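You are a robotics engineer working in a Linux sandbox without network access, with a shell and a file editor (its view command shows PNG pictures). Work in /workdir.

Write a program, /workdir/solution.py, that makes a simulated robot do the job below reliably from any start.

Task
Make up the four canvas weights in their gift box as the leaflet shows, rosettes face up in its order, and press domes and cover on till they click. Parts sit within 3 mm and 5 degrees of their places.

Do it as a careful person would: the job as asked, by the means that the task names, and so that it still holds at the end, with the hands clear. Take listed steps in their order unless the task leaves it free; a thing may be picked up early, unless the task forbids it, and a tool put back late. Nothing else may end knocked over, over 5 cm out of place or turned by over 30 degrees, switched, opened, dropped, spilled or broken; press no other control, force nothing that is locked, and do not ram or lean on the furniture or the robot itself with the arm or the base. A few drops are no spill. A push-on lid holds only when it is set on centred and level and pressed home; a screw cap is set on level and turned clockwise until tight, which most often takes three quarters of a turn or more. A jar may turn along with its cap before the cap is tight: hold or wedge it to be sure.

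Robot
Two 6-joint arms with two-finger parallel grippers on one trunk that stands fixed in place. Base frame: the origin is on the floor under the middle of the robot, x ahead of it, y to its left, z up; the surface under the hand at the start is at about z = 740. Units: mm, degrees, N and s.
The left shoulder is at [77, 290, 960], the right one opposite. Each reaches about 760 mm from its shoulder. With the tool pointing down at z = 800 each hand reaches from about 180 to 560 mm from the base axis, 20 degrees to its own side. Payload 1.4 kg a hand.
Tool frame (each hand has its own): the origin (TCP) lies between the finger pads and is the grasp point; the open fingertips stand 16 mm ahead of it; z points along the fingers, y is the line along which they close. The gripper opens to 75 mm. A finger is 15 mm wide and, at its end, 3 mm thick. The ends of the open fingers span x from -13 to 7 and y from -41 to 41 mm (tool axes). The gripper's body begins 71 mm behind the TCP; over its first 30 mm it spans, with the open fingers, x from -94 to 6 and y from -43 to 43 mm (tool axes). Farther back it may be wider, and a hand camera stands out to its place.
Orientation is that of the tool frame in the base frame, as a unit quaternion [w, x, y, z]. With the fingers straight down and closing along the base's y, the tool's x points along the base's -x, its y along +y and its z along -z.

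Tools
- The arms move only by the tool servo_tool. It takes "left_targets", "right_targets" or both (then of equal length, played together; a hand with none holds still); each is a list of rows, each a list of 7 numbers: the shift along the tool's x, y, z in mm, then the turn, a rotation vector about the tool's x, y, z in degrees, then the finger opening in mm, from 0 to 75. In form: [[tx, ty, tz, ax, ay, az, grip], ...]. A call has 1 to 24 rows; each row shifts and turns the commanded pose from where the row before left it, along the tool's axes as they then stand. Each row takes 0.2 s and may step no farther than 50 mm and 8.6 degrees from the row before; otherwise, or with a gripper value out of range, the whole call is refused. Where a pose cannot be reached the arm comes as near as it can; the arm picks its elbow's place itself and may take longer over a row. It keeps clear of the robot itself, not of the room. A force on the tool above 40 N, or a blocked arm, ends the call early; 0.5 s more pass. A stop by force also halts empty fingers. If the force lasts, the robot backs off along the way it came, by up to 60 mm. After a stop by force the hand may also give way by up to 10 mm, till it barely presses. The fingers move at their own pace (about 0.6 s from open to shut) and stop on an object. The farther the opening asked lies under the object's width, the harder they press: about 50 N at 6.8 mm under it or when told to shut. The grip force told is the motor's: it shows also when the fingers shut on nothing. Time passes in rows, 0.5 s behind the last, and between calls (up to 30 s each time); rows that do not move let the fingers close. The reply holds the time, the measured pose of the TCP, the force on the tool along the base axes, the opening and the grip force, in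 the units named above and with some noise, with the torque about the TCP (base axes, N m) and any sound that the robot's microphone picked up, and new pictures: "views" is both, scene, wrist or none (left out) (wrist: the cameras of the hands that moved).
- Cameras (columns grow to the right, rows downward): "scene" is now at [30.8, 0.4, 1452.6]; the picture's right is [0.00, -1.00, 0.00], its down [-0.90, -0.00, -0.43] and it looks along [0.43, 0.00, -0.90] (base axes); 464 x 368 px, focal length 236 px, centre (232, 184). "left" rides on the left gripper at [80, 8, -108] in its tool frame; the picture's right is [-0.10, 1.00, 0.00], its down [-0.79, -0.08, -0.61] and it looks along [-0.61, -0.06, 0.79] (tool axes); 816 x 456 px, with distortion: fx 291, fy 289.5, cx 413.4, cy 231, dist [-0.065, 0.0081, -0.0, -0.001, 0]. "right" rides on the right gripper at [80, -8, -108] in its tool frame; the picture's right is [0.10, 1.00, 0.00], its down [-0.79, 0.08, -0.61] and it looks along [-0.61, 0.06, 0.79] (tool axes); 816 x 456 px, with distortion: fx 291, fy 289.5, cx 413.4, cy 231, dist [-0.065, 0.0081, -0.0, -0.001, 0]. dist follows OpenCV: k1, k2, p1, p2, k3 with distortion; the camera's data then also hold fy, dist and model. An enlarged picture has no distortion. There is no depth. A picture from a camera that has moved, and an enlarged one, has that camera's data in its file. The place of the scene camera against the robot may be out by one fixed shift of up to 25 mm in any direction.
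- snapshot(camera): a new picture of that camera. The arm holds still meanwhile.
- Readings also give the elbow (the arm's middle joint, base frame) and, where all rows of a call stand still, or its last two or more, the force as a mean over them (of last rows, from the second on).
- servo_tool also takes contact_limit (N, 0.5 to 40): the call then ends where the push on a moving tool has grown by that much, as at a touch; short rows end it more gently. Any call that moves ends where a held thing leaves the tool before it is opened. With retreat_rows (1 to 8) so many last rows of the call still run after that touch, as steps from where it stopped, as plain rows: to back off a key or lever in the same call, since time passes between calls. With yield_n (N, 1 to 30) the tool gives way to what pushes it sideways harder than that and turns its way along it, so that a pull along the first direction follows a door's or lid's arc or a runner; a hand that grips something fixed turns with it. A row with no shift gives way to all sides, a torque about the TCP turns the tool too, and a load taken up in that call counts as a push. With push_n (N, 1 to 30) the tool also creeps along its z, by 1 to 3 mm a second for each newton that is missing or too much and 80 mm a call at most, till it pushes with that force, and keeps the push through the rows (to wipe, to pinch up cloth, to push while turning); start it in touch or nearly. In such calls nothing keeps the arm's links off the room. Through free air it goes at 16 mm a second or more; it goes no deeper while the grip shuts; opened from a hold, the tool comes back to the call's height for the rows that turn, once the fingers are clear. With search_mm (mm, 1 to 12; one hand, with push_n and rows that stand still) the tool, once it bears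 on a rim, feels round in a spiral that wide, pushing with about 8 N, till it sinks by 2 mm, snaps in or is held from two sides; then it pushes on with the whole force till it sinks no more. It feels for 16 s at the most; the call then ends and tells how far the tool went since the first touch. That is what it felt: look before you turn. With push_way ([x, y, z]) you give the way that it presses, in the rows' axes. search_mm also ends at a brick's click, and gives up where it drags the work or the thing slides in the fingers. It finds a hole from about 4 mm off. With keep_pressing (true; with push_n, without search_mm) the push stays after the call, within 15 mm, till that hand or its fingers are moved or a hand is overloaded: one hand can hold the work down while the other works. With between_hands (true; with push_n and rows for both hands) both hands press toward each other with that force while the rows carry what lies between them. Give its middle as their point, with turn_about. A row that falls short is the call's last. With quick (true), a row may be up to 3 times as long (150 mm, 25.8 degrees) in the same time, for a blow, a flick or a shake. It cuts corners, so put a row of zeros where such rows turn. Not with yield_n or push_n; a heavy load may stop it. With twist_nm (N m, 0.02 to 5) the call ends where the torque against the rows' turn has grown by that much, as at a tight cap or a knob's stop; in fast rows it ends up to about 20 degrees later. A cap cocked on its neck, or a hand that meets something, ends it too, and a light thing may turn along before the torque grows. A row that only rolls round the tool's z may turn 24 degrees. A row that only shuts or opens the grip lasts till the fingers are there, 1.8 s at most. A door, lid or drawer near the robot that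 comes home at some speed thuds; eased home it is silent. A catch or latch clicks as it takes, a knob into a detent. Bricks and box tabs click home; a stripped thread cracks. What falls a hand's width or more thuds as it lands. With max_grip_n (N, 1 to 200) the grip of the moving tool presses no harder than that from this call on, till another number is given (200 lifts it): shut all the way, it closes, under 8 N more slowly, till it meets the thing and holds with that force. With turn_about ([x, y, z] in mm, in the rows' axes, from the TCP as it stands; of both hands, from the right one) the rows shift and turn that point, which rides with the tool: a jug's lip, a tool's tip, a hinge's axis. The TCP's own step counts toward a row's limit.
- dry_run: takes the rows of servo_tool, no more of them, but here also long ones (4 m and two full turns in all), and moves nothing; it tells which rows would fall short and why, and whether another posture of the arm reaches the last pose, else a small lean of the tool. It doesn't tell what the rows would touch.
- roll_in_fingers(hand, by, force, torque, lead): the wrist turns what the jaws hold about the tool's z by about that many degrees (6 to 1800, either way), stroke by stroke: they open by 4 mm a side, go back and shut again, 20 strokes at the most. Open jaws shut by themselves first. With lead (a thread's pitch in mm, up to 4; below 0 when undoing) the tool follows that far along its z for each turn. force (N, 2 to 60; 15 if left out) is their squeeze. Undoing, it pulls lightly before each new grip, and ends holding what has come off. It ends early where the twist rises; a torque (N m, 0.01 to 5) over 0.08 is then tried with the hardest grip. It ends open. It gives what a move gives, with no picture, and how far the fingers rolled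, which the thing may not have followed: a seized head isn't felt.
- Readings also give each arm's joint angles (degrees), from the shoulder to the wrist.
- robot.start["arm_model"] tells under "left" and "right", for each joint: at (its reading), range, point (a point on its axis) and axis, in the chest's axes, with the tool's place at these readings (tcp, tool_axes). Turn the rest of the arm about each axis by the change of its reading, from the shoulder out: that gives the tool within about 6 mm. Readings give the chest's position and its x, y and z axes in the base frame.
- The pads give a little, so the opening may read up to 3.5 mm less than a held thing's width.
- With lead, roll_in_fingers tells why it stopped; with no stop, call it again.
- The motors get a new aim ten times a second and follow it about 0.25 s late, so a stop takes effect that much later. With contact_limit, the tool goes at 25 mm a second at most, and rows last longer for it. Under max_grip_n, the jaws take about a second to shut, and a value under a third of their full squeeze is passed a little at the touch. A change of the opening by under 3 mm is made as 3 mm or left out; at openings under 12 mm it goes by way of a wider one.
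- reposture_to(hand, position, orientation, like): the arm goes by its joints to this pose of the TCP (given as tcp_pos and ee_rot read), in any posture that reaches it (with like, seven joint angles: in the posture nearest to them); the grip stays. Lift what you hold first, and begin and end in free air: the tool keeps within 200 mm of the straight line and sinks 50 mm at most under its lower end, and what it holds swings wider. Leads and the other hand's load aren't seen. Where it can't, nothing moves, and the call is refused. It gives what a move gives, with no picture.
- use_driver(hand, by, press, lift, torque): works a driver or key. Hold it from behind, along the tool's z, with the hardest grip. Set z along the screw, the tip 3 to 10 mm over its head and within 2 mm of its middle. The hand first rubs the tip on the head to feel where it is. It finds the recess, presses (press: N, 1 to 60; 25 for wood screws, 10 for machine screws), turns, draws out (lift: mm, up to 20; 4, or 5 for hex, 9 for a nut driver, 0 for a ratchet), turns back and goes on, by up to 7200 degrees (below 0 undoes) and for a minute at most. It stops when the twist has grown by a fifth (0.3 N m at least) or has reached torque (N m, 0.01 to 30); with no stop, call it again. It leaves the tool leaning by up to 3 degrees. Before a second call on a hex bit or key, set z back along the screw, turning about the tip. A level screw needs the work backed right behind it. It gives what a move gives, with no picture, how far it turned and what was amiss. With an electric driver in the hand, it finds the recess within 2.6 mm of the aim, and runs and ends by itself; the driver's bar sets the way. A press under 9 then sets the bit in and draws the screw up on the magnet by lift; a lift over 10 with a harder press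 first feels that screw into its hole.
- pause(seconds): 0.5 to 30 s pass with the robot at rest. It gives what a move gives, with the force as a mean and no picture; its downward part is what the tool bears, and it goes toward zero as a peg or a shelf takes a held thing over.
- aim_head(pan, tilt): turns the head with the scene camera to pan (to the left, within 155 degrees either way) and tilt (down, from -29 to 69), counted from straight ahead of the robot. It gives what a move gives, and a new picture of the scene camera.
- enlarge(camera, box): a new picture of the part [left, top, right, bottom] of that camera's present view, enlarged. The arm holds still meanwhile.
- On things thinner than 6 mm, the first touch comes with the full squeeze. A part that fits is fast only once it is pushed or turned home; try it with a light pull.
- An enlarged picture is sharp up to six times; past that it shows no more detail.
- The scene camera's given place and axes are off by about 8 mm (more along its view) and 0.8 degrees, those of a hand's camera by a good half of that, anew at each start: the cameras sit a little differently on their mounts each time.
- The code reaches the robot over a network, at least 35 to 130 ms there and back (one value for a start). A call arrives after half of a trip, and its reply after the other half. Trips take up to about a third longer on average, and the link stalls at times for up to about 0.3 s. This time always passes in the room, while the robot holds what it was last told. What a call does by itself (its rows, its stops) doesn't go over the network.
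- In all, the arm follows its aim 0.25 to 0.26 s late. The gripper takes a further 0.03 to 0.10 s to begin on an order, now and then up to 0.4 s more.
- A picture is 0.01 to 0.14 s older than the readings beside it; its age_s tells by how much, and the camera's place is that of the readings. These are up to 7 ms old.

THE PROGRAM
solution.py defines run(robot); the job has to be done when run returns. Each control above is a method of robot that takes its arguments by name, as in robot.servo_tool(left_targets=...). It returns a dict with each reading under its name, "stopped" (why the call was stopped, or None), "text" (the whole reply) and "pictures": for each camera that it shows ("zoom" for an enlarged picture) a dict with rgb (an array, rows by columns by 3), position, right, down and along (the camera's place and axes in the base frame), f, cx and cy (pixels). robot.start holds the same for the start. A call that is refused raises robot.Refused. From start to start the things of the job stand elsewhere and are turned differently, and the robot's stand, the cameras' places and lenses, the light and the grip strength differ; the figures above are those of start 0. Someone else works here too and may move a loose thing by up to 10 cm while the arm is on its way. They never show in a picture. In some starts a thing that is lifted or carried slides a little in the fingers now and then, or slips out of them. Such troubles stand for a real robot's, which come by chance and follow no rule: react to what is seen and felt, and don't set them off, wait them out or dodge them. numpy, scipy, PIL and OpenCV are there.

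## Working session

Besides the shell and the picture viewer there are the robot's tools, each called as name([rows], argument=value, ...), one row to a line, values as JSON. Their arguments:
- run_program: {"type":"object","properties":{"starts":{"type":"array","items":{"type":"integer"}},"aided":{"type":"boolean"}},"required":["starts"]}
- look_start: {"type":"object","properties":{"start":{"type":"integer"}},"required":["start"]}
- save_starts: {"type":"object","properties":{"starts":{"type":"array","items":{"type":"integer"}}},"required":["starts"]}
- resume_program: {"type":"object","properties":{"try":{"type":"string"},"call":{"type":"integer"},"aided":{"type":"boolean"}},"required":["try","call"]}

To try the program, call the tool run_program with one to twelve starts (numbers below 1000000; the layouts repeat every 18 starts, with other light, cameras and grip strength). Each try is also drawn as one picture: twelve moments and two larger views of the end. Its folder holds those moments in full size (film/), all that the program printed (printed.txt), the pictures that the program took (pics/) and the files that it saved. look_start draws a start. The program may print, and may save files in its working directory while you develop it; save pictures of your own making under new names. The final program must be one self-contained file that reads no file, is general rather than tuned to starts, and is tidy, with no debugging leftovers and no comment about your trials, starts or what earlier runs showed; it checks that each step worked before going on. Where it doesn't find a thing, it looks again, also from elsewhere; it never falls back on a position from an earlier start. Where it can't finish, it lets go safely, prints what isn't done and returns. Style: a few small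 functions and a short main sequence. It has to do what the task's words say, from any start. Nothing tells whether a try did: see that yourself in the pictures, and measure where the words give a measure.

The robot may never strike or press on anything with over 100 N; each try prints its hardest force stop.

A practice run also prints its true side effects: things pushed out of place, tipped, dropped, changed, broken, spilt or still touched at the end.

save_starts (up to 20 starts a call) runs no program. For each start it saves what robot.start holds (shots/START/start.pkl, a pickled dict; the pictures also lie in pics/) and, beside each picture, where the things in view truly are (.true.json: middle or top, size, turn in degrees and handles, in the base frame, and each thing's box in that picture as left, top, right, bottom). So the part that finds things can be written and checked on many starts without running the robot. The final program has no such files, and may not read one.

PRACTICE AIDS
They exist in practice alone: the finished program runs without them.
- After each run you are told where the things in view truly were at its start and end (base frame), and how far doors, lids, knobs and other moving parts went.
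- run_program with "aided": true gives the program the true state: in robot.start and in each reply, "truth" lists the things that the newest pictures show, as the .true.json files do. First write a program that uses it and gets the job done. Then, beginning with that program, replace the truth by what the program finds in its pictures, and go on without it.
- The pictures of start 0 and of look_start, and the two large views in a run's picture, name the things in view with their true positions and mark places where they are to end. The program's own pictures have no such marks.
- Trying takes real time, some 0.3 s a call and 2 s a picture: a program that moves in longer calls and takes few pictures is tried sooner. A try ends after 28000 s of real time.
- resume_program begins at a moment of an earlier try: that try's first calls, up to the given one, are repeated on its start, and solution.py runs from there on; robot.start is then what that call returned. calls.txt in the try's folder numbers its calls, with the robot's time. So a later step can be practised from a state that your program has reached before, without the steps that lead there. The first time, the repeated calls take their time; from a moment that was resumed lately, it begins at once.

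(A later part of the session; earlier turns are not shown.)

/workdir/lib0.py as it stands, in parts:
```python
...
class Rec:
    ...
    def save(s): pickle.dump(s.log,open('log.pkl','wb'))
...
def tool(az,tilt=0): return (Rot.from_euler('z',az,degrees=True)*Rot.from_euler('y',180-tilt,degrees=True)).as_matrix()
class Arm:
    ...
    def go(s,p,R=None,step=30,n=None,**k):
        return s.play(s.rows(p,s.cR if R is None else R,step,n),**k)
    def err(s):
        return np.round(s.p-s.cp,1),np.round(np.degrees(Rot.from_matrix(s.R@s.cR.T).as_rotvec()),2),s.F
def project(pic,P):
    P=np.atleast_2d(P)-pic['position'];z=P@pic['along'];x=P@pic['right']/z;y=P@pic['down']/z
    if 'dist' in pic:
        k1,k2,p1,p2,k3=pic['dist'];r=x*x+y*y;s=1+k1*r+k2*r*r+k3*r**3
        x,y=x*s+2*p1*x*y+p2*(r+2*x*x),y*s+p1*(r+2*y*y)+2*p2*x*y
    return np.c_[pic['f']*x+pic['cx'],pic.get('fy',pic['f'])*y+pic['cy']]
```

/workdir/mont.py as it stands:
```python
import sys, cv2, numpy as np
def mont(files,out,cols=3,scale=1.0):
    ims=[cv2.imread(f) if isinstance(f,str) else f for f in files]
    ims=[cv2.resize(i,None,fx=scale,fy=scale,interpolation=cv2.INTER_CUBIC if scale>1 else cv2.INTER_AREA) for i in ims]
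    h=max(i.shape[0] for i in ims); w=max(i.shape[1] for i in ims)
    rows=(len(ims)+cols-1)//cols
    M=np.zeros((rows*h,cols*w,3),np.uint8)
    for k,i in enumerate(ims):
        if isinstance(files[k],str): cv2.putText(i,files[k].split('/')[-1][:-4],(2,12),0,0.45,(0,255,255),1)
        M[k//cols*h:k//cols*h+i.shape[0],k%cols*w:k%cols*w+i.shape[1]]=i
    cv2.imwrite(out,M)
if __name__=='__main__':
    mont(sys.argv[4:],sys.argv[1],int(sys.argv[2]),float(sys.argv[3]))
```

run_program(starts=[16])

```text
start 16: the program ran to its end; ended at 51 s after 56 calls; force stops 0; side effects: none; picture: runs/006_start16/film.png
truly, at the start (base frame, mm): gift box base middle [361.0, 135.0, 748.0], turned -86.0 degrees; weight shell middle [232.0, 191.0, 750.0], turned 22.0 degrees; steel slug middle [404.0, 323.0, 746.0], turned -16.0 degrees; rosette disc middle [475.0, -149.0, 757.0], turned -86.0 degrees; weight shell middle [214.0, 365.0, 750.0], turned 12.0 degrees; steel slug middle [468.0, 296.0, 746.0], turned -89.0 degrees; rosette disc middle [401.0, -84.0, 757.0], turned -86.0 degrees; weight shell middle [220.0, 272.0, 750.0], turned -22.0 degrees; steel slug middle [446.0, 390.0, 746.0], turned 165.0 degrees; rosette disc middle [470.0, -79.0, 757.0], turned -86.0 degrees; weight shell middle [304.0, 383.0, 750.0], turned 67.0 degrees; steel slug middle [569.0, 394.0, 746.0], turned 134.0 degrees; rosette disc middle [405.0, -154.0, 757.0], turned -86.0 degrees; gold-rimmed dome middle [241.0, 43.0, 749.0], turned 137.0 degrees; gold-rimmed dome middle [223.0, -67.0, 749.0], turned -24.0 degrees; gold-rimmed dome middle [307.0, -95.0, 749.0], turned -69.0 degrees
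truly, at the end (base frame, mm): gift box base middle [361.0, 135.0, 748.0], turned -86.0 degrees; weight shell middle [232.0, 191.0, 750.0], turned 22.0 degrees; steel slug middle [404.0, 323.0, 746.0], turned -16.0 degrees; rosette disc middle [475.0, -149.0, 757.0], turned -86.0 degrees; weight shell middle [214.0, 365.0, 750.0], turned 12.0 degrees; steel slug middle [468.0, 296.0, 746.0], turned -89.0 degrees; rosette disc middle [401.0, -84.0, 757.0], turned -86.0 degrees; weight shell middle [220.0, 272.0, 750.0], turned -22.0 degrees; steel slug middle [446.0, 390.0, 746.0], turned 165.0 degrees; rosette disc middle [470.0, -79.0, 757.0], turned -86.0 degrees; weight shell middle [304.0, 383.0, 750.0], turned 67.0 degrees; steel slug middle [569.0, 394.0, 746.0], turned 134.0 degrees; rosette disc middle [405.0, -154.0, 757.0], turned -86.0 degrees; gold-rimmed dome middle [241.0, 43.0, 749.0], turned 137.0 degrees; gold-rimmed dome middle [223.0, -67.0, 749.0], turned -24.0 degrees; gold-rimmed dome middle [307.0, -95.0, 749.0], turned -69.0 degrees
5 [361. 135. 756.] (array([ 4.3, -2. ,  5.2]), array([-0.37, -0.79, -0.01]), array([0.4, 0.7, 0.9]))
9 [361. 135. 756.] (array([ 3.8, -2. ,  3.5]), array([-0.89, -0.14, -0.23]), array([-0.5,  0.1,  0.7]))
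13 [355. 219. 756.] (array([ 3. , -0.5,  4.2]), array([-0.16, -0.81,  0.16]), array([-0.3, -1.1,  0.8]))
17 [232. 191. 750.] (array([ 1.7, -2.5, 41.8]), array([-0.81, -0.38, -0.27]), array([-0.5,  0.7,  1.3]))
21 [232. 191. 750.] (array([ 22.8, -13.4, 106.2]), array([ 7.87, 14.21, -0.1 ]), array([ 1.4, -1. ,  0.2]))
25 [404. 323. 746.] (array([ 18. , -12.9,  70.3]), array([ 7.47, 14.37, -0.  ]), array([ 2.1, -0.2,  0.1]))
29 [455. 110. 760.] (array([  5.4, 158.4,  64.2]), array([ 8.4 , 13.28,  3.17]), array([2.9, 0.7, 1.3]))
33 [455. 110. 760.] (array([  5. , 157.4,  63.7]), array([ 8.12, 12.69,  3.29]), array([ 3.4, -1.3,  1.7]))
38 [401. -84. 757.] (array([2.1, 0.9, 6.1]), array([ 0.76, -0.63,  0.13]), array([0.1, 0.2, 0.4]))
42 [401. -84. 757.] (array([1.9, 0.9, 4.6]), array([ 0.72, -0.55,  0.17]), array([0.4, 0. , 1.3]))
46 [307. -95. 750.] (array([3.6, 0.6, 5.3]), array([ 0.42, -0.82, -0.23]), array([ 0.1, -0.3,  1.1]))
50 [307. -95. 750.] (array([ 2.3,  1.1, 18.9]), array([ 0.24, -0.74,  0.11]), array([-0.8,  0.4,  1.4]))
```

```bash
cd /workdir; python3 -c "
import pickle
L=pickle.load(open('runs/006_start16/log.pkl','rb'))
std=set(L[1][2].keys())
for i,(n,k,r) in enumerate(L):
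    if n=='servo_tool' and (13<i<24 or i==48):
        print(i,{a:b for a,b in r.items() if a not in std},r['left_tcp_pos'],r['left_joint angles'],r['right_joint angles'],[l for l in r['text'].split('\n') if ':' not in l or 'short' in l])
"; P=runs/006_start16/pics; ls $P/*zoom.png | wc -l; python3 mont.py tmp/a.png 2 1 $(ls $P/*zoom.png | sed -n '1,4p;9,12p')
```

```text
14 {} [204.4, 207.7, 859.2] [31.8, -5.7, 0.0, 138.7, 46.7, 89.6, 1.6] [-19.1, 6.7, 0.0, 103.3, 70.4, 90.2, -19.0] []
15 {'left hand out of reach, approached as far as the arm can': "row 2 (row 2: the arm would meet the robot's body; short by 18.0 mm and 0.0 degrees)"} [202.5, 206.5, 839.8] [32.3, -3.5, 0.0, 141.8, 41.0, 89.5, 2.0] [-19.1, 6.7, 0.0, 103.3, 70.4, 90.2, -19.0] ["left hand out of reach, approached as far as the arm can: row 2 (row 2: the arm would meet the robot's body; short by 18.0 mm and 0.0 degrees)"]
17 {} [199.3, 209.1, 895.2] [32.1, -9.8, 0.0, 133.3, 57.0, 89.5, 1.9] [-19.1, 6.7, 0.0, 103.3, 70.4, 90.2, -19.0] []
18 {'left hand out of reach, approached as far as the arm can': "row 1 (row 1: the arm would meet the robot's body; short by 4.0 mm and 3.0 degrees)"} [196.9, 211.0, 899.9] [32.4, -15.6, 0.0, 135.9, 55.9, 89.9, 2.2] [-19.1, 6.7, 0.0, 103.2, 70.4, 90.2, -19.0] ["left hand out of reach, approached as far as the arm can: row 1 (row 1: the arm would meet the robot's body; short by 4.0 mm and 3.0 degrees)"]
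19 {'left hand out of reach, approached as far as the arm can': "row 1 (row 1: the arm would meet the robot's body; short by 23.0 mm and 0.0 degrees)"} [196.8, 211.1, 899.9] [32.3, -15.6, 0.0, 135.9, 55.9, 89.9, 2.2] [-19.1, 6.7, 0.0, 103.2, 70.4, 90.2, -19.0] ["left hand out of reach, approached as far as the arm can: row 1 (row 1: the arm would meet the robot's body; short by 23.0 mm and 0.0 degrees)"]
21 {} [211.9, 203.9, 961.5] [31.8, -14.9, 0.0, 121.1, 69.2, 89.9, 1.8] [-19.1, 6.7, 0.0, 103.2, 70.4, 90.2, -19.0] []
22 {} [415.5, 300.4, 926.3] [2.7, 39.1, 0.0, 67.0, 83.6, 96.7, 2.9] [-19.1, 6.7, 0.0, 103.2, 70.4, 90.2, -19.0] []
23 {} [386.0, 310.1, 864.3] [1.5, 39.7, 0.0, 82.1, 72.8, 97.1, 2.4] [-19.1, 6.7, 0.0, 103.2, 70.4, 90.2, -19.0] []
48 {'right hand out of reach, approached as far as the arm can': "row 3 (row 3: the arm would meet the robot's body; short by 15.0 mm and 0.0 degrees)", "right joints allow a turn about the tool's z of": [130.0, -50.0]} [410.5, 355.5, 940.3] [-0.9, 35.5, 0.0, 70.3, 84.1, 97.7, -39.2] [39.6, -1.4, 0.0, 151.3, 4.5, 90.0, -0.5] ["right hand out of reach, approached as far as the arm can: row 3 (row 3: the arm would meet the robot's body; short by 15.0 mm and 0.0 degrees)"]
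17
```

View /workdir/tmp/a.png

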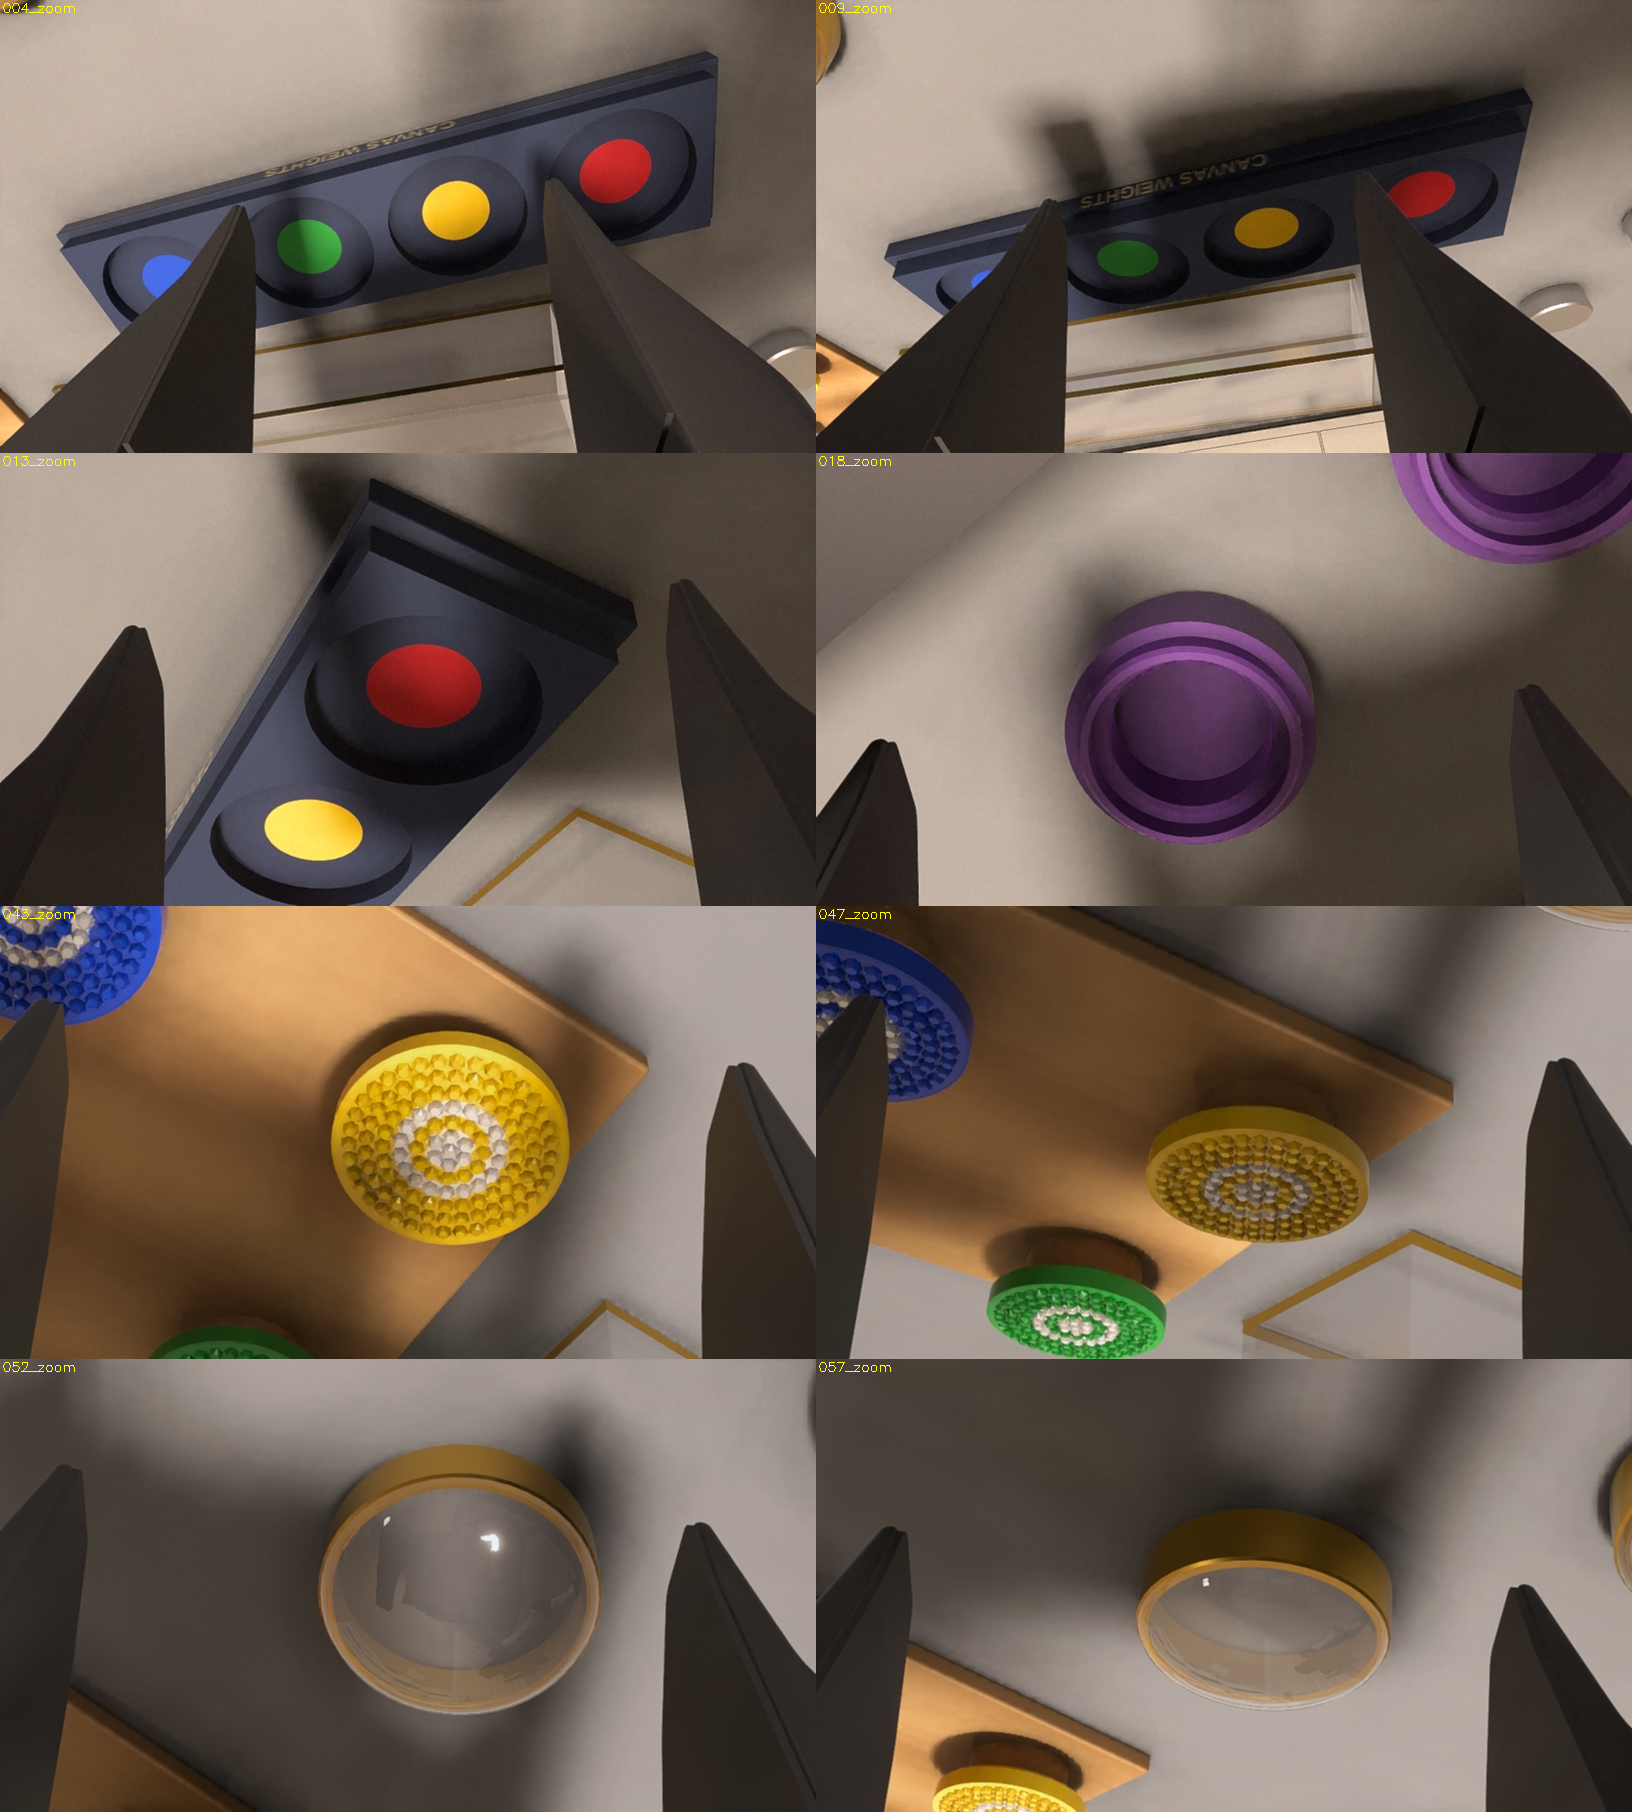

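```bash
cd /workdir
cat > vis0.py <<'E'
import numpy as np, cv2, json, pickle, glob
from scipy.spatial.transform import Rotation as Rot
from scipy.ndimage import gaussian_filter1d
from scipy.optimize import least_squares
np.set_printoptions(precision=2,suppress=True,linewidth=170)
def rv(v): return Rot.from_rotvec(v).as_matrix()
class View:
    def __init__(s,pic):
        s.rgb=pic['rgb'];s.img=pic['rgb'].astype(np.float32)
        s.R=Rot.from_matrix(np.c_[pic['right'],pic['down'],pic['along']]).as_matrix();s.p=np.array(pic['position'],float)
        s.R0,s.p0=s.R.copy(),s.p.copy()
        s.f=np.array([pic['f'],pic.get('fy',pic['f'])]);s.c=np.array([pic['cx'],pic['cy']])-0.5*HALF;s.d=pic.get('dist')
        s.h,s.w=s.rgb.shape[:2]
    def px(s,X):
        x=X[...,0]/X[...,2];y=X[...,1]/X[...,2]
        if s.d is not None:
            k1,k2,p1,p2,k3=s.d;r=x*x+y*y;k=1+k1*r+k2*r*r+k3*r**3
            x,y=x*k+2*p1*x*y+p2*(r+2*x*x),y*k+p1*(r+2*y*y)+2*p2*x*y
        return np.stack([x,y],-1)*s.f+s.c
    def proj(s,P): return s.px((P-s.p)@s.R)
    def ray(s,u):
        x=(np.atleast_2d(u)-s.c)/s.f
        if s.d is not None: x=cv2.undistortPoints(x[:,None].astype(float),np.eye(3),np.array(s.d,float))[:,0]
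        return np.c_[x,np.ones(len(x))]@s.R.T
    def hit(s,u,z):
        d=s.ray(u);return s.p+d*((z-s.p[2])/d[:,2])[:,None]
    def edges(s,u,n,w,sig=1.0):
        k=np.arange(-w-3,w+3.01,0.5);t=np.c_[-n[:,1],n[:,0]]
        prof=0
        for a in (-1.5,0,1.5):
            q=(u[:,None]+k[None,:,None]*n[:,None]+a*t[:,None]).astype(np.float32)
            prof=prof+cv2.remap(s.img,q[...,0],q[...,1],cv2.INTER_LINEAR,borderMode=cv2.BORDER_REPLICATE)/3
        g=np.linalg.norm(gaussian_filter1d(prof,2*sig,axis=1,order=1),axis=2)*2
        peak=np.zeros(g.shape,bool);peak[:,1:-1]=(g[:,1:-1]>=g[:,:-2])&(g[:,1:-1]>g[:,2:])
        rel=g/(prof.mean((1,2))[:,None]+25)
        sc=peak*(abs(k)<=w)*np.tanh(rel/0.06)*np.exp(-k**2/(w*w))
        i=sc.argmax(1).clip(1,len(k)-2);r=np.arange(len(u));a,b,c=g[r,i-1],g[r,i],g[r,i+1]
        off=k[i]+0.25*(a-c)/np.minimum(a-2*b+c,-1e-6)
        return off.clip(-w,w),np.where((sc[r,i]>0)&(rel[r,i]>0.015),np.tanh(rel[r,i]/0.06),0)
HALF=0
def load(png):
    d=json.load(open(png[:-4]+'.json'));d['rgb']=cv2.imread(png)[...,::-1].copy();return View(d)
def circle(c,r,n=60):
    a=np.arange(n)*2*np.pi/n;e=np.c_[np.cos(a),np.sin(a),0*a]
    return np.array(c)+r*e,np.c_[-e[:,1],e[:,0],0*a]
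def line(a,b,n):
    a=np.array(a,float);b=np.array(b,float);t=(np.arange(n)+0.5)/n
    return a+t[:,None]*(b-a),np.tile((b-a)/np.linalg.norm(b-a),(n,1))
def rect(L,W,z,n=(60,16)):
    c=[(-L/2,-W/2,z),(L/2,-W/2,z),(L/2,W/2,z),(-L/2,W/2,z)]
    return [line(c[i],c[(i+1)%4],n[i%2]) for i in range(4)]
def cat(cs): return np.vstack([c[0] for c in cs]),np.vstack([c[1] for c in cs])
def hidden(P,cam,inside,top):
    d=cam-P;d/=np.linalg.norm(d,axis=1)[:,None]
    t=np.r_[0.3,np.arange(1,45,0.7)]
    return inside(P[:,None]+d[:,None]*t[None,:,None]).any(1)
def normals(v,P,T):
    u=v.proj(P);t=v.proj(P+0.1*T)-u;t/=np.linalg.norm(t,axis=1)[:,None]
    return u,np.c_[t[:,1],-t[:,0]]
def draw(v,u,w=None,sc=1):
    im=cv2.resize(v.rgb[...,::-1],None,fx=sc,fy=sc,interpolation=cv2.INTER_CUBIC)
    for i,q in enumerate((u+0.5)*sc-0.5):
        if abs(q).max()<5000: cv2.circle(im,(int(q[0]*16),int(q[1]*16)),12,(0,255,0) if w is None or w[i]>0 else (0,0,255),-1,cv2.LINE_AA,4)
    return im
E
cat > m_box.py <<'E'
from vis0 import *
from mont import mont
names='h1 L2 W2 H rp pitch zf rd'.split()
D0=np.array([9,230,54,16,25,56,10,12.])
def model(D):
    h1,L2,W2,H,rp,pitch,zf,rd=D
    cs=rect(236,60,0)+rect(236,60,h1)+rect(L2,W2,h1)+rect(L2,W2,H)
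    for k in range(4): cs+=[circle(((k-1.5)*pitch,0,H),rp),circle(((k-1.5)*pitch,0,zf),rp),circle(((k-1.5)*pitch,0,zf),rd)]
    for sx in(-1,1):
        for sy in(-1,1): cs+=[line((sx*118,sy*30,0),(sx*118,sy*30,h1),4),line((sx*L2/2,sy*W2/2,h1),(sx*L2/2,sy*W2/2,H),4)]
    return cat(cs)
def inside(D):
    h1,L2,W2,H,rp,pitch,zf,rd=D
    def f(X):
        x,y,z=abs(X[...,0]),abs(X[...,1]),X[...,2]
        pk=(np.hypot(np.minimum(abs(x-pitch/2),abs(x-1.5*pitch)),y)<rp)&(z>zf)
        return (((x<118)&(y<30)&(z<h1))|((x<L2/2)&(y<W2/2)&(z<H)))&~pk
    return f
def dots(v):
    hsv=cv2.cvtColor(v.rgb,cv2.COLOR_RGB2HSV);out={}
    for k,(lo,hi) in enumerate(((170,186),(17,32),(45,80),(105,120))):
        h=hsv[...,0].astype(int);m=((((h>=lo)&(h<=hi))|((h+180<=hi)))&(hsv[...,1]>140)&(hsv[...,2]>45)).astype(np.uint8)
        m=cv2.morphologyEx(m,cv2.MORPH_OPEN,np.ones((5,5)))
        n,lab,st,cen=cv2.connectedComponentsWithStats(m)
        out[k]=[c for c,s in zip(cen[1:],st[1:]) if s[4]>60]
    return out
def init(v,Rb,pb,D):
    d=dots(v);best=None
    C=np.array([[(k-1.5)*D[5],0,D[6]] for k in range(4)])@Rb.T+pb
    u=v.proj(C);ks=[];us=[]
    for k in range(4):
        c=[q for q in d[k] if np.linalg.norm(q-u[k])<v.f[0]*0.17]
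        if c: ks.append(k);us.append(min(c,key=lambda q:np.linalg.norm(q-u[k])))
    if len(ks)<2: return False
    def res(x):
        v.R=rv(x[:3])@v.R0;v.p=v.p0+x[3:]
        return np.r_[(v.proj(C[ks])-us).ravel()/3,x[:3]/0.04,x[3:]/8]
    res(least_squares(res,np.zeros(6)).x);return True
def fit(V,Rb,pb,D,free,ws):
    for w in ws:
        obs=[]
        for v in V:
            P,T=model(D);vis=~hidden(P,(v.p-pb)@Rb,inside(D),16)
            u,n=normals(v,P@Rb.T+pb,T@Rb.T)
            vis&=(u>4).all(1)&(u[:,0]<v.w-5)&(u[:,1]<v.h-5)
            off,wt=v.edges(u[vis],n[vis],w)
            obs.append((vis,u[vis]+off[:,None]*n[vis],n[vis],wt,v.R.copy(),v.p.copy()))
        def res(x):
            DD=D.copy();DD[free]+=x[:len(free)];P=model(DD)[0]@Rb.T+pb;out=[]
            for v,(vis,t,n,wt,R,p),y in zip(V,obs,x[len(free):].reshape(-1,6)):
                v.R=rv(y[:3]/200)@R;v.p=p+y[3:];out.append(((v.proj(P[vis])-t)*n).sum(1)*wt)
            return np.concatenate(out)
        s=least_squares(res,np.zeros(len(free)+6*len(V)),loss='cauchy',f_scale=w/5,max_nfev=10);r=res(s.x)
        D=D.copy();D[free]+=s.x[:len(free)]
        if free: print(w,D,np.median(abs(r[r!=0])))
    return D,obs
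if __name__=='__main__':
    Rb=rv([0,0,np.radians(-86)]);pb=np.array([361,135,740.]);D=D0
    Z=sorted(glob.glob('runs/006_start16/pics/*zoom.png'))
    V=[load(f) for f in Z[:3]+[Z[12],'runs/005_start16/pics/062_zoom.png','runs/004_start16/pics/007_zoom.png']]
    for v in V: print(init(v,Rb,pb,D))
    D,o=fit(V,Rb,pb,D,[],[14,10,8]);D,o=fit(V,Rb,pb,D,[0,1,2,4,5,6,7],[8,6,6,4,4,3,3,2]);D,o=fit(V,Rb,pb,D,list(range(8)),[2,2])
    for v in V: print(v.p-v.p0,np.degrees(Rot.from_matrix(v.R@v.R0.T).as_rotvec()))
    mont([draw(v,v.proj(model(D)[0]@Rb.T+pb)[b[0]],b[3]) for v,b in zip(V,o)],'tmp/a.png',2)
E
python3 m_box.py
```

```text
True
True
True
True
True
True
8 [  7.85 227.75  54.52  16.    24.44  56.08  10.12  12.07] 0.14352034121681445
6 [  7.87 227.55  54.5   16.    24.4   56.1   10.1   12.07] 0.11951678230910776
6 [  7.87 227.53  54.5   16.    24.4   56.1   10.1   12.07] 0.11824622926954399
4 [  7.92 227.43  54.52  16.    24.4   56.1   10.12  12.07] 0.10707263083004574
4 [  7.92 227.42  54.52  16.    24.4   56.1   10.12  12.07] 0.10629074521017495
3 [  7.96 227.42  54.54  16.    24.4   56.1   10.12  12.07] 0.10148664628779973
3 [  7.96 227.42  54.54  16.    24.4   56.1   10.12  12.07] 0.10171256202869103
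2 [  8.   227.42  54.55  16.    24.41  56.1   10.14  12.07] 0.0943452536730876
2 [  7.71 227.27  54.49  15.7   24.39  56.07   9.86  12.06] 0.09102340166925149
2 [  7.71 227.27  54.49  15.7   24.39  56.07   9.86  12.06] 0.09105993490574657
[13.03 10.55  5.4 ] [ 1.13  4.19 -2.27]
[10.7  13.01  1.98] [ 2.62  3.95 -2.6 ]
[12.59  3.41  1.34] [ 0.29  4.27 -2.65]
[ -1.35  -6.55 -13.47] [ 0.54  0.47 -0.66]
[16.14  5.59 -0.84] [ 2.06  4.51 -2.13]
[ -0.51  -6.81 -13.05] [ 0.71  0.42 -0.56]
```

View /workdir/tmp/a.png

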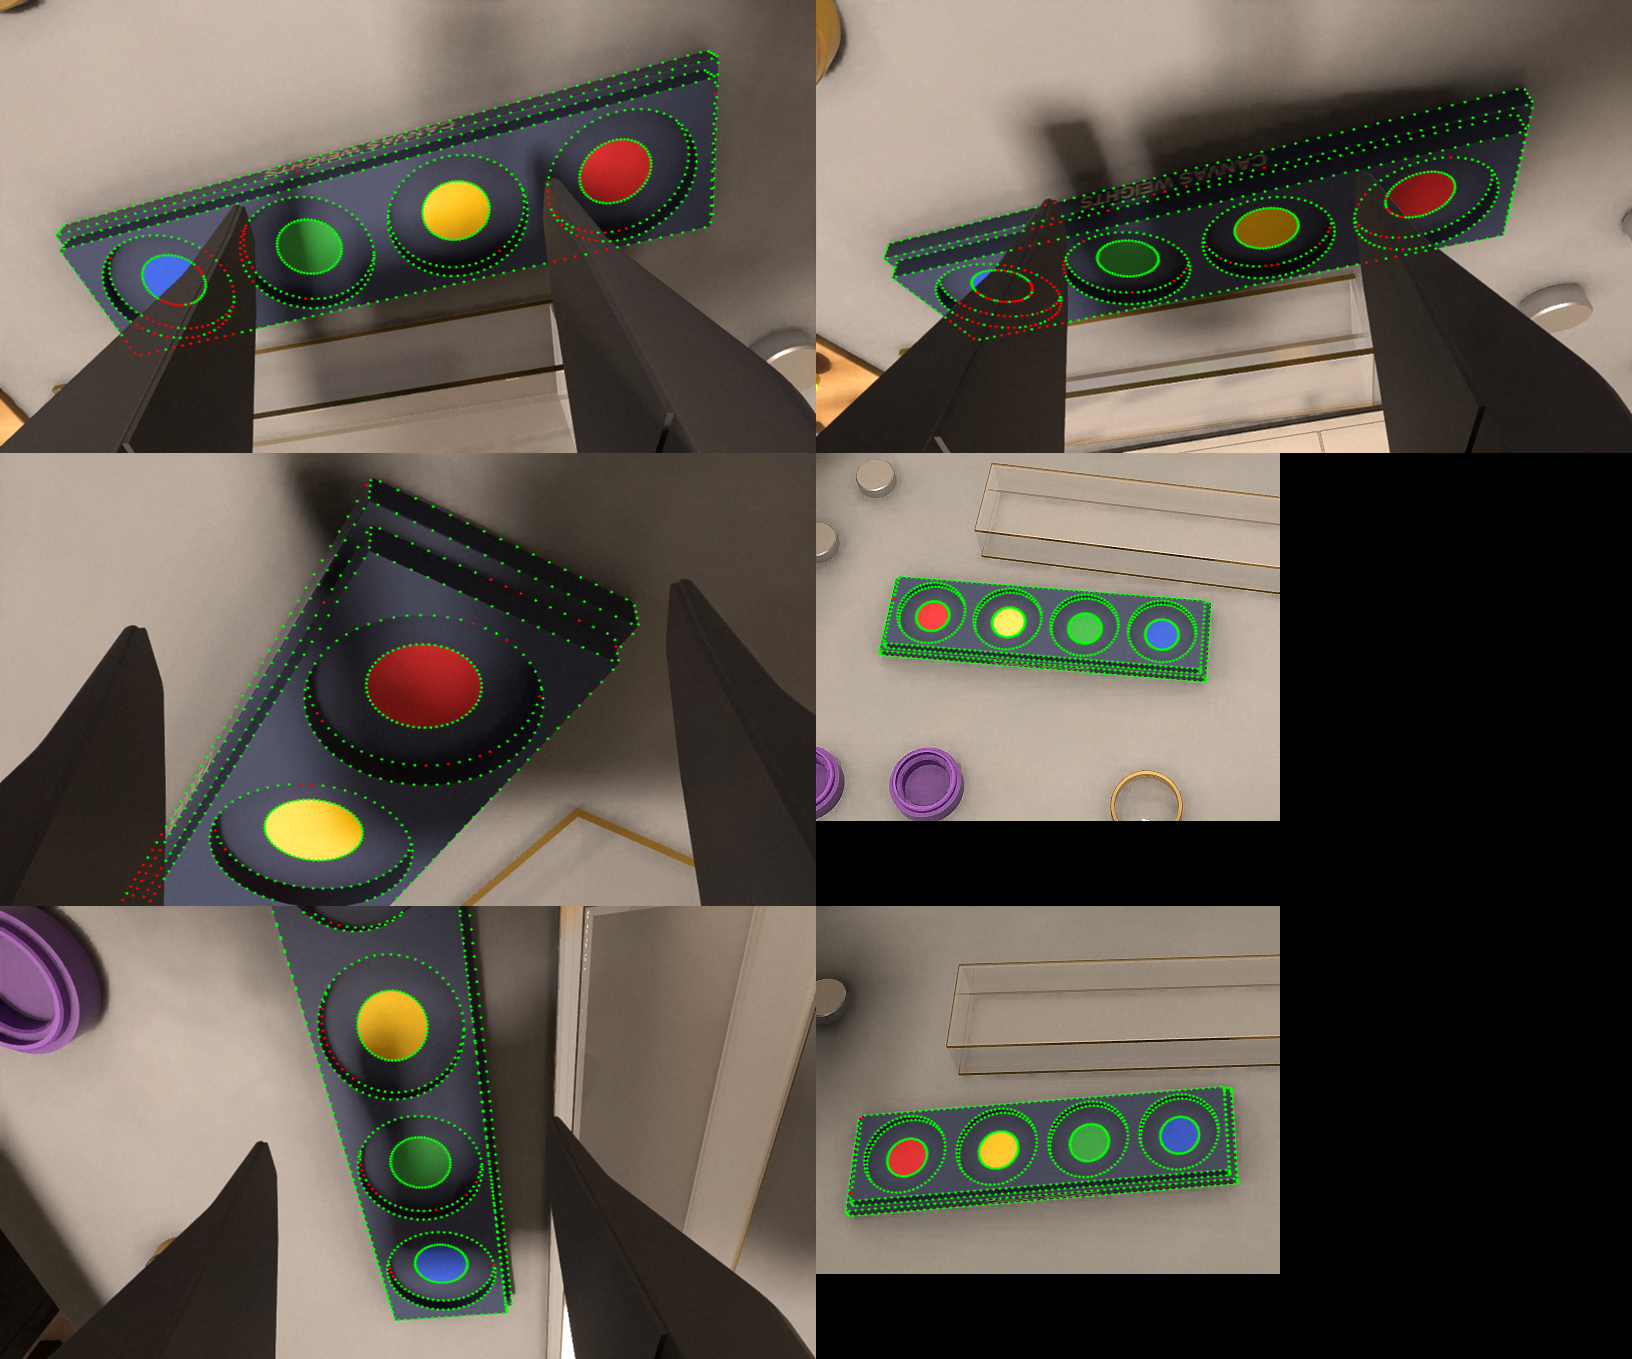

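```bash
cd /workdir
cat > exp3.py <<'E'
def run(robot):
    robot=Rec(robot)
    a=Arm(robot,'left');b=Arm(robot,'right')
    def zoom(a,r,P,half):
        u=project(r['pictures'][a.h],P)[0]
        u=np.clip(u,[half*1.79,half],[816-half*1.79,456-half])
        robot.enlarge(camera=a.h,box=[int(u[0]-half*1.79),int(u[1]-half),int(u[0]+half*1.79),int(u[1]+half)])
    def look(a,P,az,tilt,h,half=70,lift=True):
        R=tool(az,tilt);P=np.array(P,float)
        d=R@np.array([-0.6,0,0.8])
        T=P-d*h
        if lift:
            a.go([a.cp[0],a.cp[1],max(a.cp[2],850)])
            a.go([T[0],T[1],max(T[2],850)],R)
        r=a.go(T,R,views='wrist')
        if half: zoom(a,r,P,half)
        print(len(robot.log),P,a.err()[0])
    look(a,[404,323,746],0,0,60,50)
    look(a,[404,323,746],0,20,80,50)
    look(a,[304,383,750],60,0,70,55)
    look(a,[304,383,750],60,12,80,55)
    look(a,[455,110,760],-4,0,110,120)
    look(a,[455,110,760],-60,0,110,120)
    look(a,[455,200,760],-60,10,80,70)
    a.go([400,100,900],tool(-20));a.g=30
    # the right camera looks at the left fingers
    for az,T in ((70,[400,-20,880]),(100,[400,-20,880])):
        r=b.go([330,-150,940],tool(40,10))
        a.go([400,110,860],tool(-20 if az==70 else 60))
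        r=b.go([400,-20,880],tool(80,40),views='wrist')
        print(b.err()[0],a.err()[0])
        zoom(b,r,a.p-[0,0,-10],70)
    robot.save()
E
cat lib0.py exp3.py > solution.py
```

```text
(no output)
```

run_program(starts=[16])

```text
start 16: the program ran to its end; ended at 40 s after 37 calls; force stops 0; side effects: none; picture: runs/007_start16/film.png
truly, at the start (base frame, mm): gift box base middle [361.0, 135.0, 748.0], turned -86.0 degrees; weight shell middle [232.0, 191.0, 750.0], turned 22.0 degrees; steel slug middle [404.0, 323.0, 746.0], turned -16.0 degrees; rosette disc middle [475.0, -149.0, 757.0], turned -86.0 degrees; weight shell middle [214.0, 365.0, 750.0], turned 12.0 degrees; steel slug middle [468.0, 296.0, 746.0], turned -89.0 degrees; rosette disc middle [401.0, -84.0, 757.0], turned -86.0 degrees; weight shell middle [220.0, 272.0, 750.0], turned -22.0 degrees; steel slug middle [446.0, 390.0, 746.0], turned 165.0 degrees; rosette disc middle [470.0, -79.0, 757.0], turned -86.0 degrees; weight shell middle [304.0, 383.0, 750.0], turned 67.0 degrees; steel slug middle [569.0, 394.0, 746.0], turned 134.0 degrees; rosette disc middle [405.0, -154.0, 757.0], turned -86.0 degrees; gold-rimmed dome middle [241.0, 43.0, 749.0], turned 137.0 degrees; gold-rimmed dome middle [223.0, -67.0, 749.0], turned -24.0 degrees; gold-rimmed dome middle [307.0, -95.0, 749.0], turned -69.0 degrees
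truly, at the end (base frame, mm): gift box base middle [361.0, 135.0, 748.0], turned -86.0 degrees; weight shell middle [232.0, 191.0, 750.0], turned 22.0 degrees; steel slug middle [403.0, 378.0, 746.0], turned -11.0 degrees; rosette disc middle [475.0, -149.0, 757.0], turned -86.0 degrees; weight shell middle [214.0, 365.0, 750.0], turned 12.0 degrees; steel slug middle [468.0, 296.0, 746.0], turned -89.0 degrees; rosette disc middle [401.0, -84.0, 757.0], turned -86.0 degrees; weight shell middle [220.0, 272.0, 750.0], turned -22.0 degrees; steel slug middle [446.0, 390.0, 746.0], turned 165.0 degrees; rosette disc middle [470.0, -79.0, 757.0], turned -86.0 degrees; weight shell middle [304.0, 383.0, 750.0], turned 67.0 degrees; steel slug middle [569.0, 394.0, 746.0], turned 134.0 degrees; rosette disc middle [405.0, -154.0, 757.0], turned -86.0 degrees; gold-rimmed dome middle [241.0, 43.0, 749.0], turned 137.0 degrees; gold-rimmed dome middle [223.0, -67.0, 749.0], turned -24.0 degrees; gold-rimmed dome middle [307.0, -95.0, 749.0], turned -69.0 degrees
5 [404. 323. 746.] [ 3.8 -1.1  4.8]
9 [404. 323. 746.] [ 4.3 -0.7  3.8]
13 [304. 383. 750.] [2.1 1.9 3.6]
17 [304. 383. 750.] [ 2.5 -2.8  4. ]
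21 [455. 110. 760.] [0.4 2.3 1.5]
25 [455. 110. 760.] [ 0.6 -2.8  2.4]
29 [455. 200. 760.] [ 2.9 -1.   7.1]
[-4.5 -6.4  0.1] [ 0.6 -4.8  5.7]
[-3.9 -5.4 -0.2] [-1.4 -1.3 -3.4]
```

```bash
cd /workdir; P=runs/007_start16/pics; ls $P/*zoom.png | tr '\n' ' '; python3 mont.py tmp/a.png 2 1 $(ls $P/*zoom.png | sed -n '1p;4,9p') $(ls runs/006_start16/pics/*zoom.png | sed -n '14p')
```

```text
runs/007_start16/pics/004_zoom.png runs/007_start16/pics/009_zoom.png runs/007_start16/pics/014_zoom.png runs/007_start16/pics/018_zoom.png runs/007_start16/pics/023_zoom.png runs/007_start16/pics/027_zoom.png runs/007_start16/pics/032_zoom.png runs/007_start16/pics/038_zoom.png runs/007_start16/pics/043_zoom.png 
```

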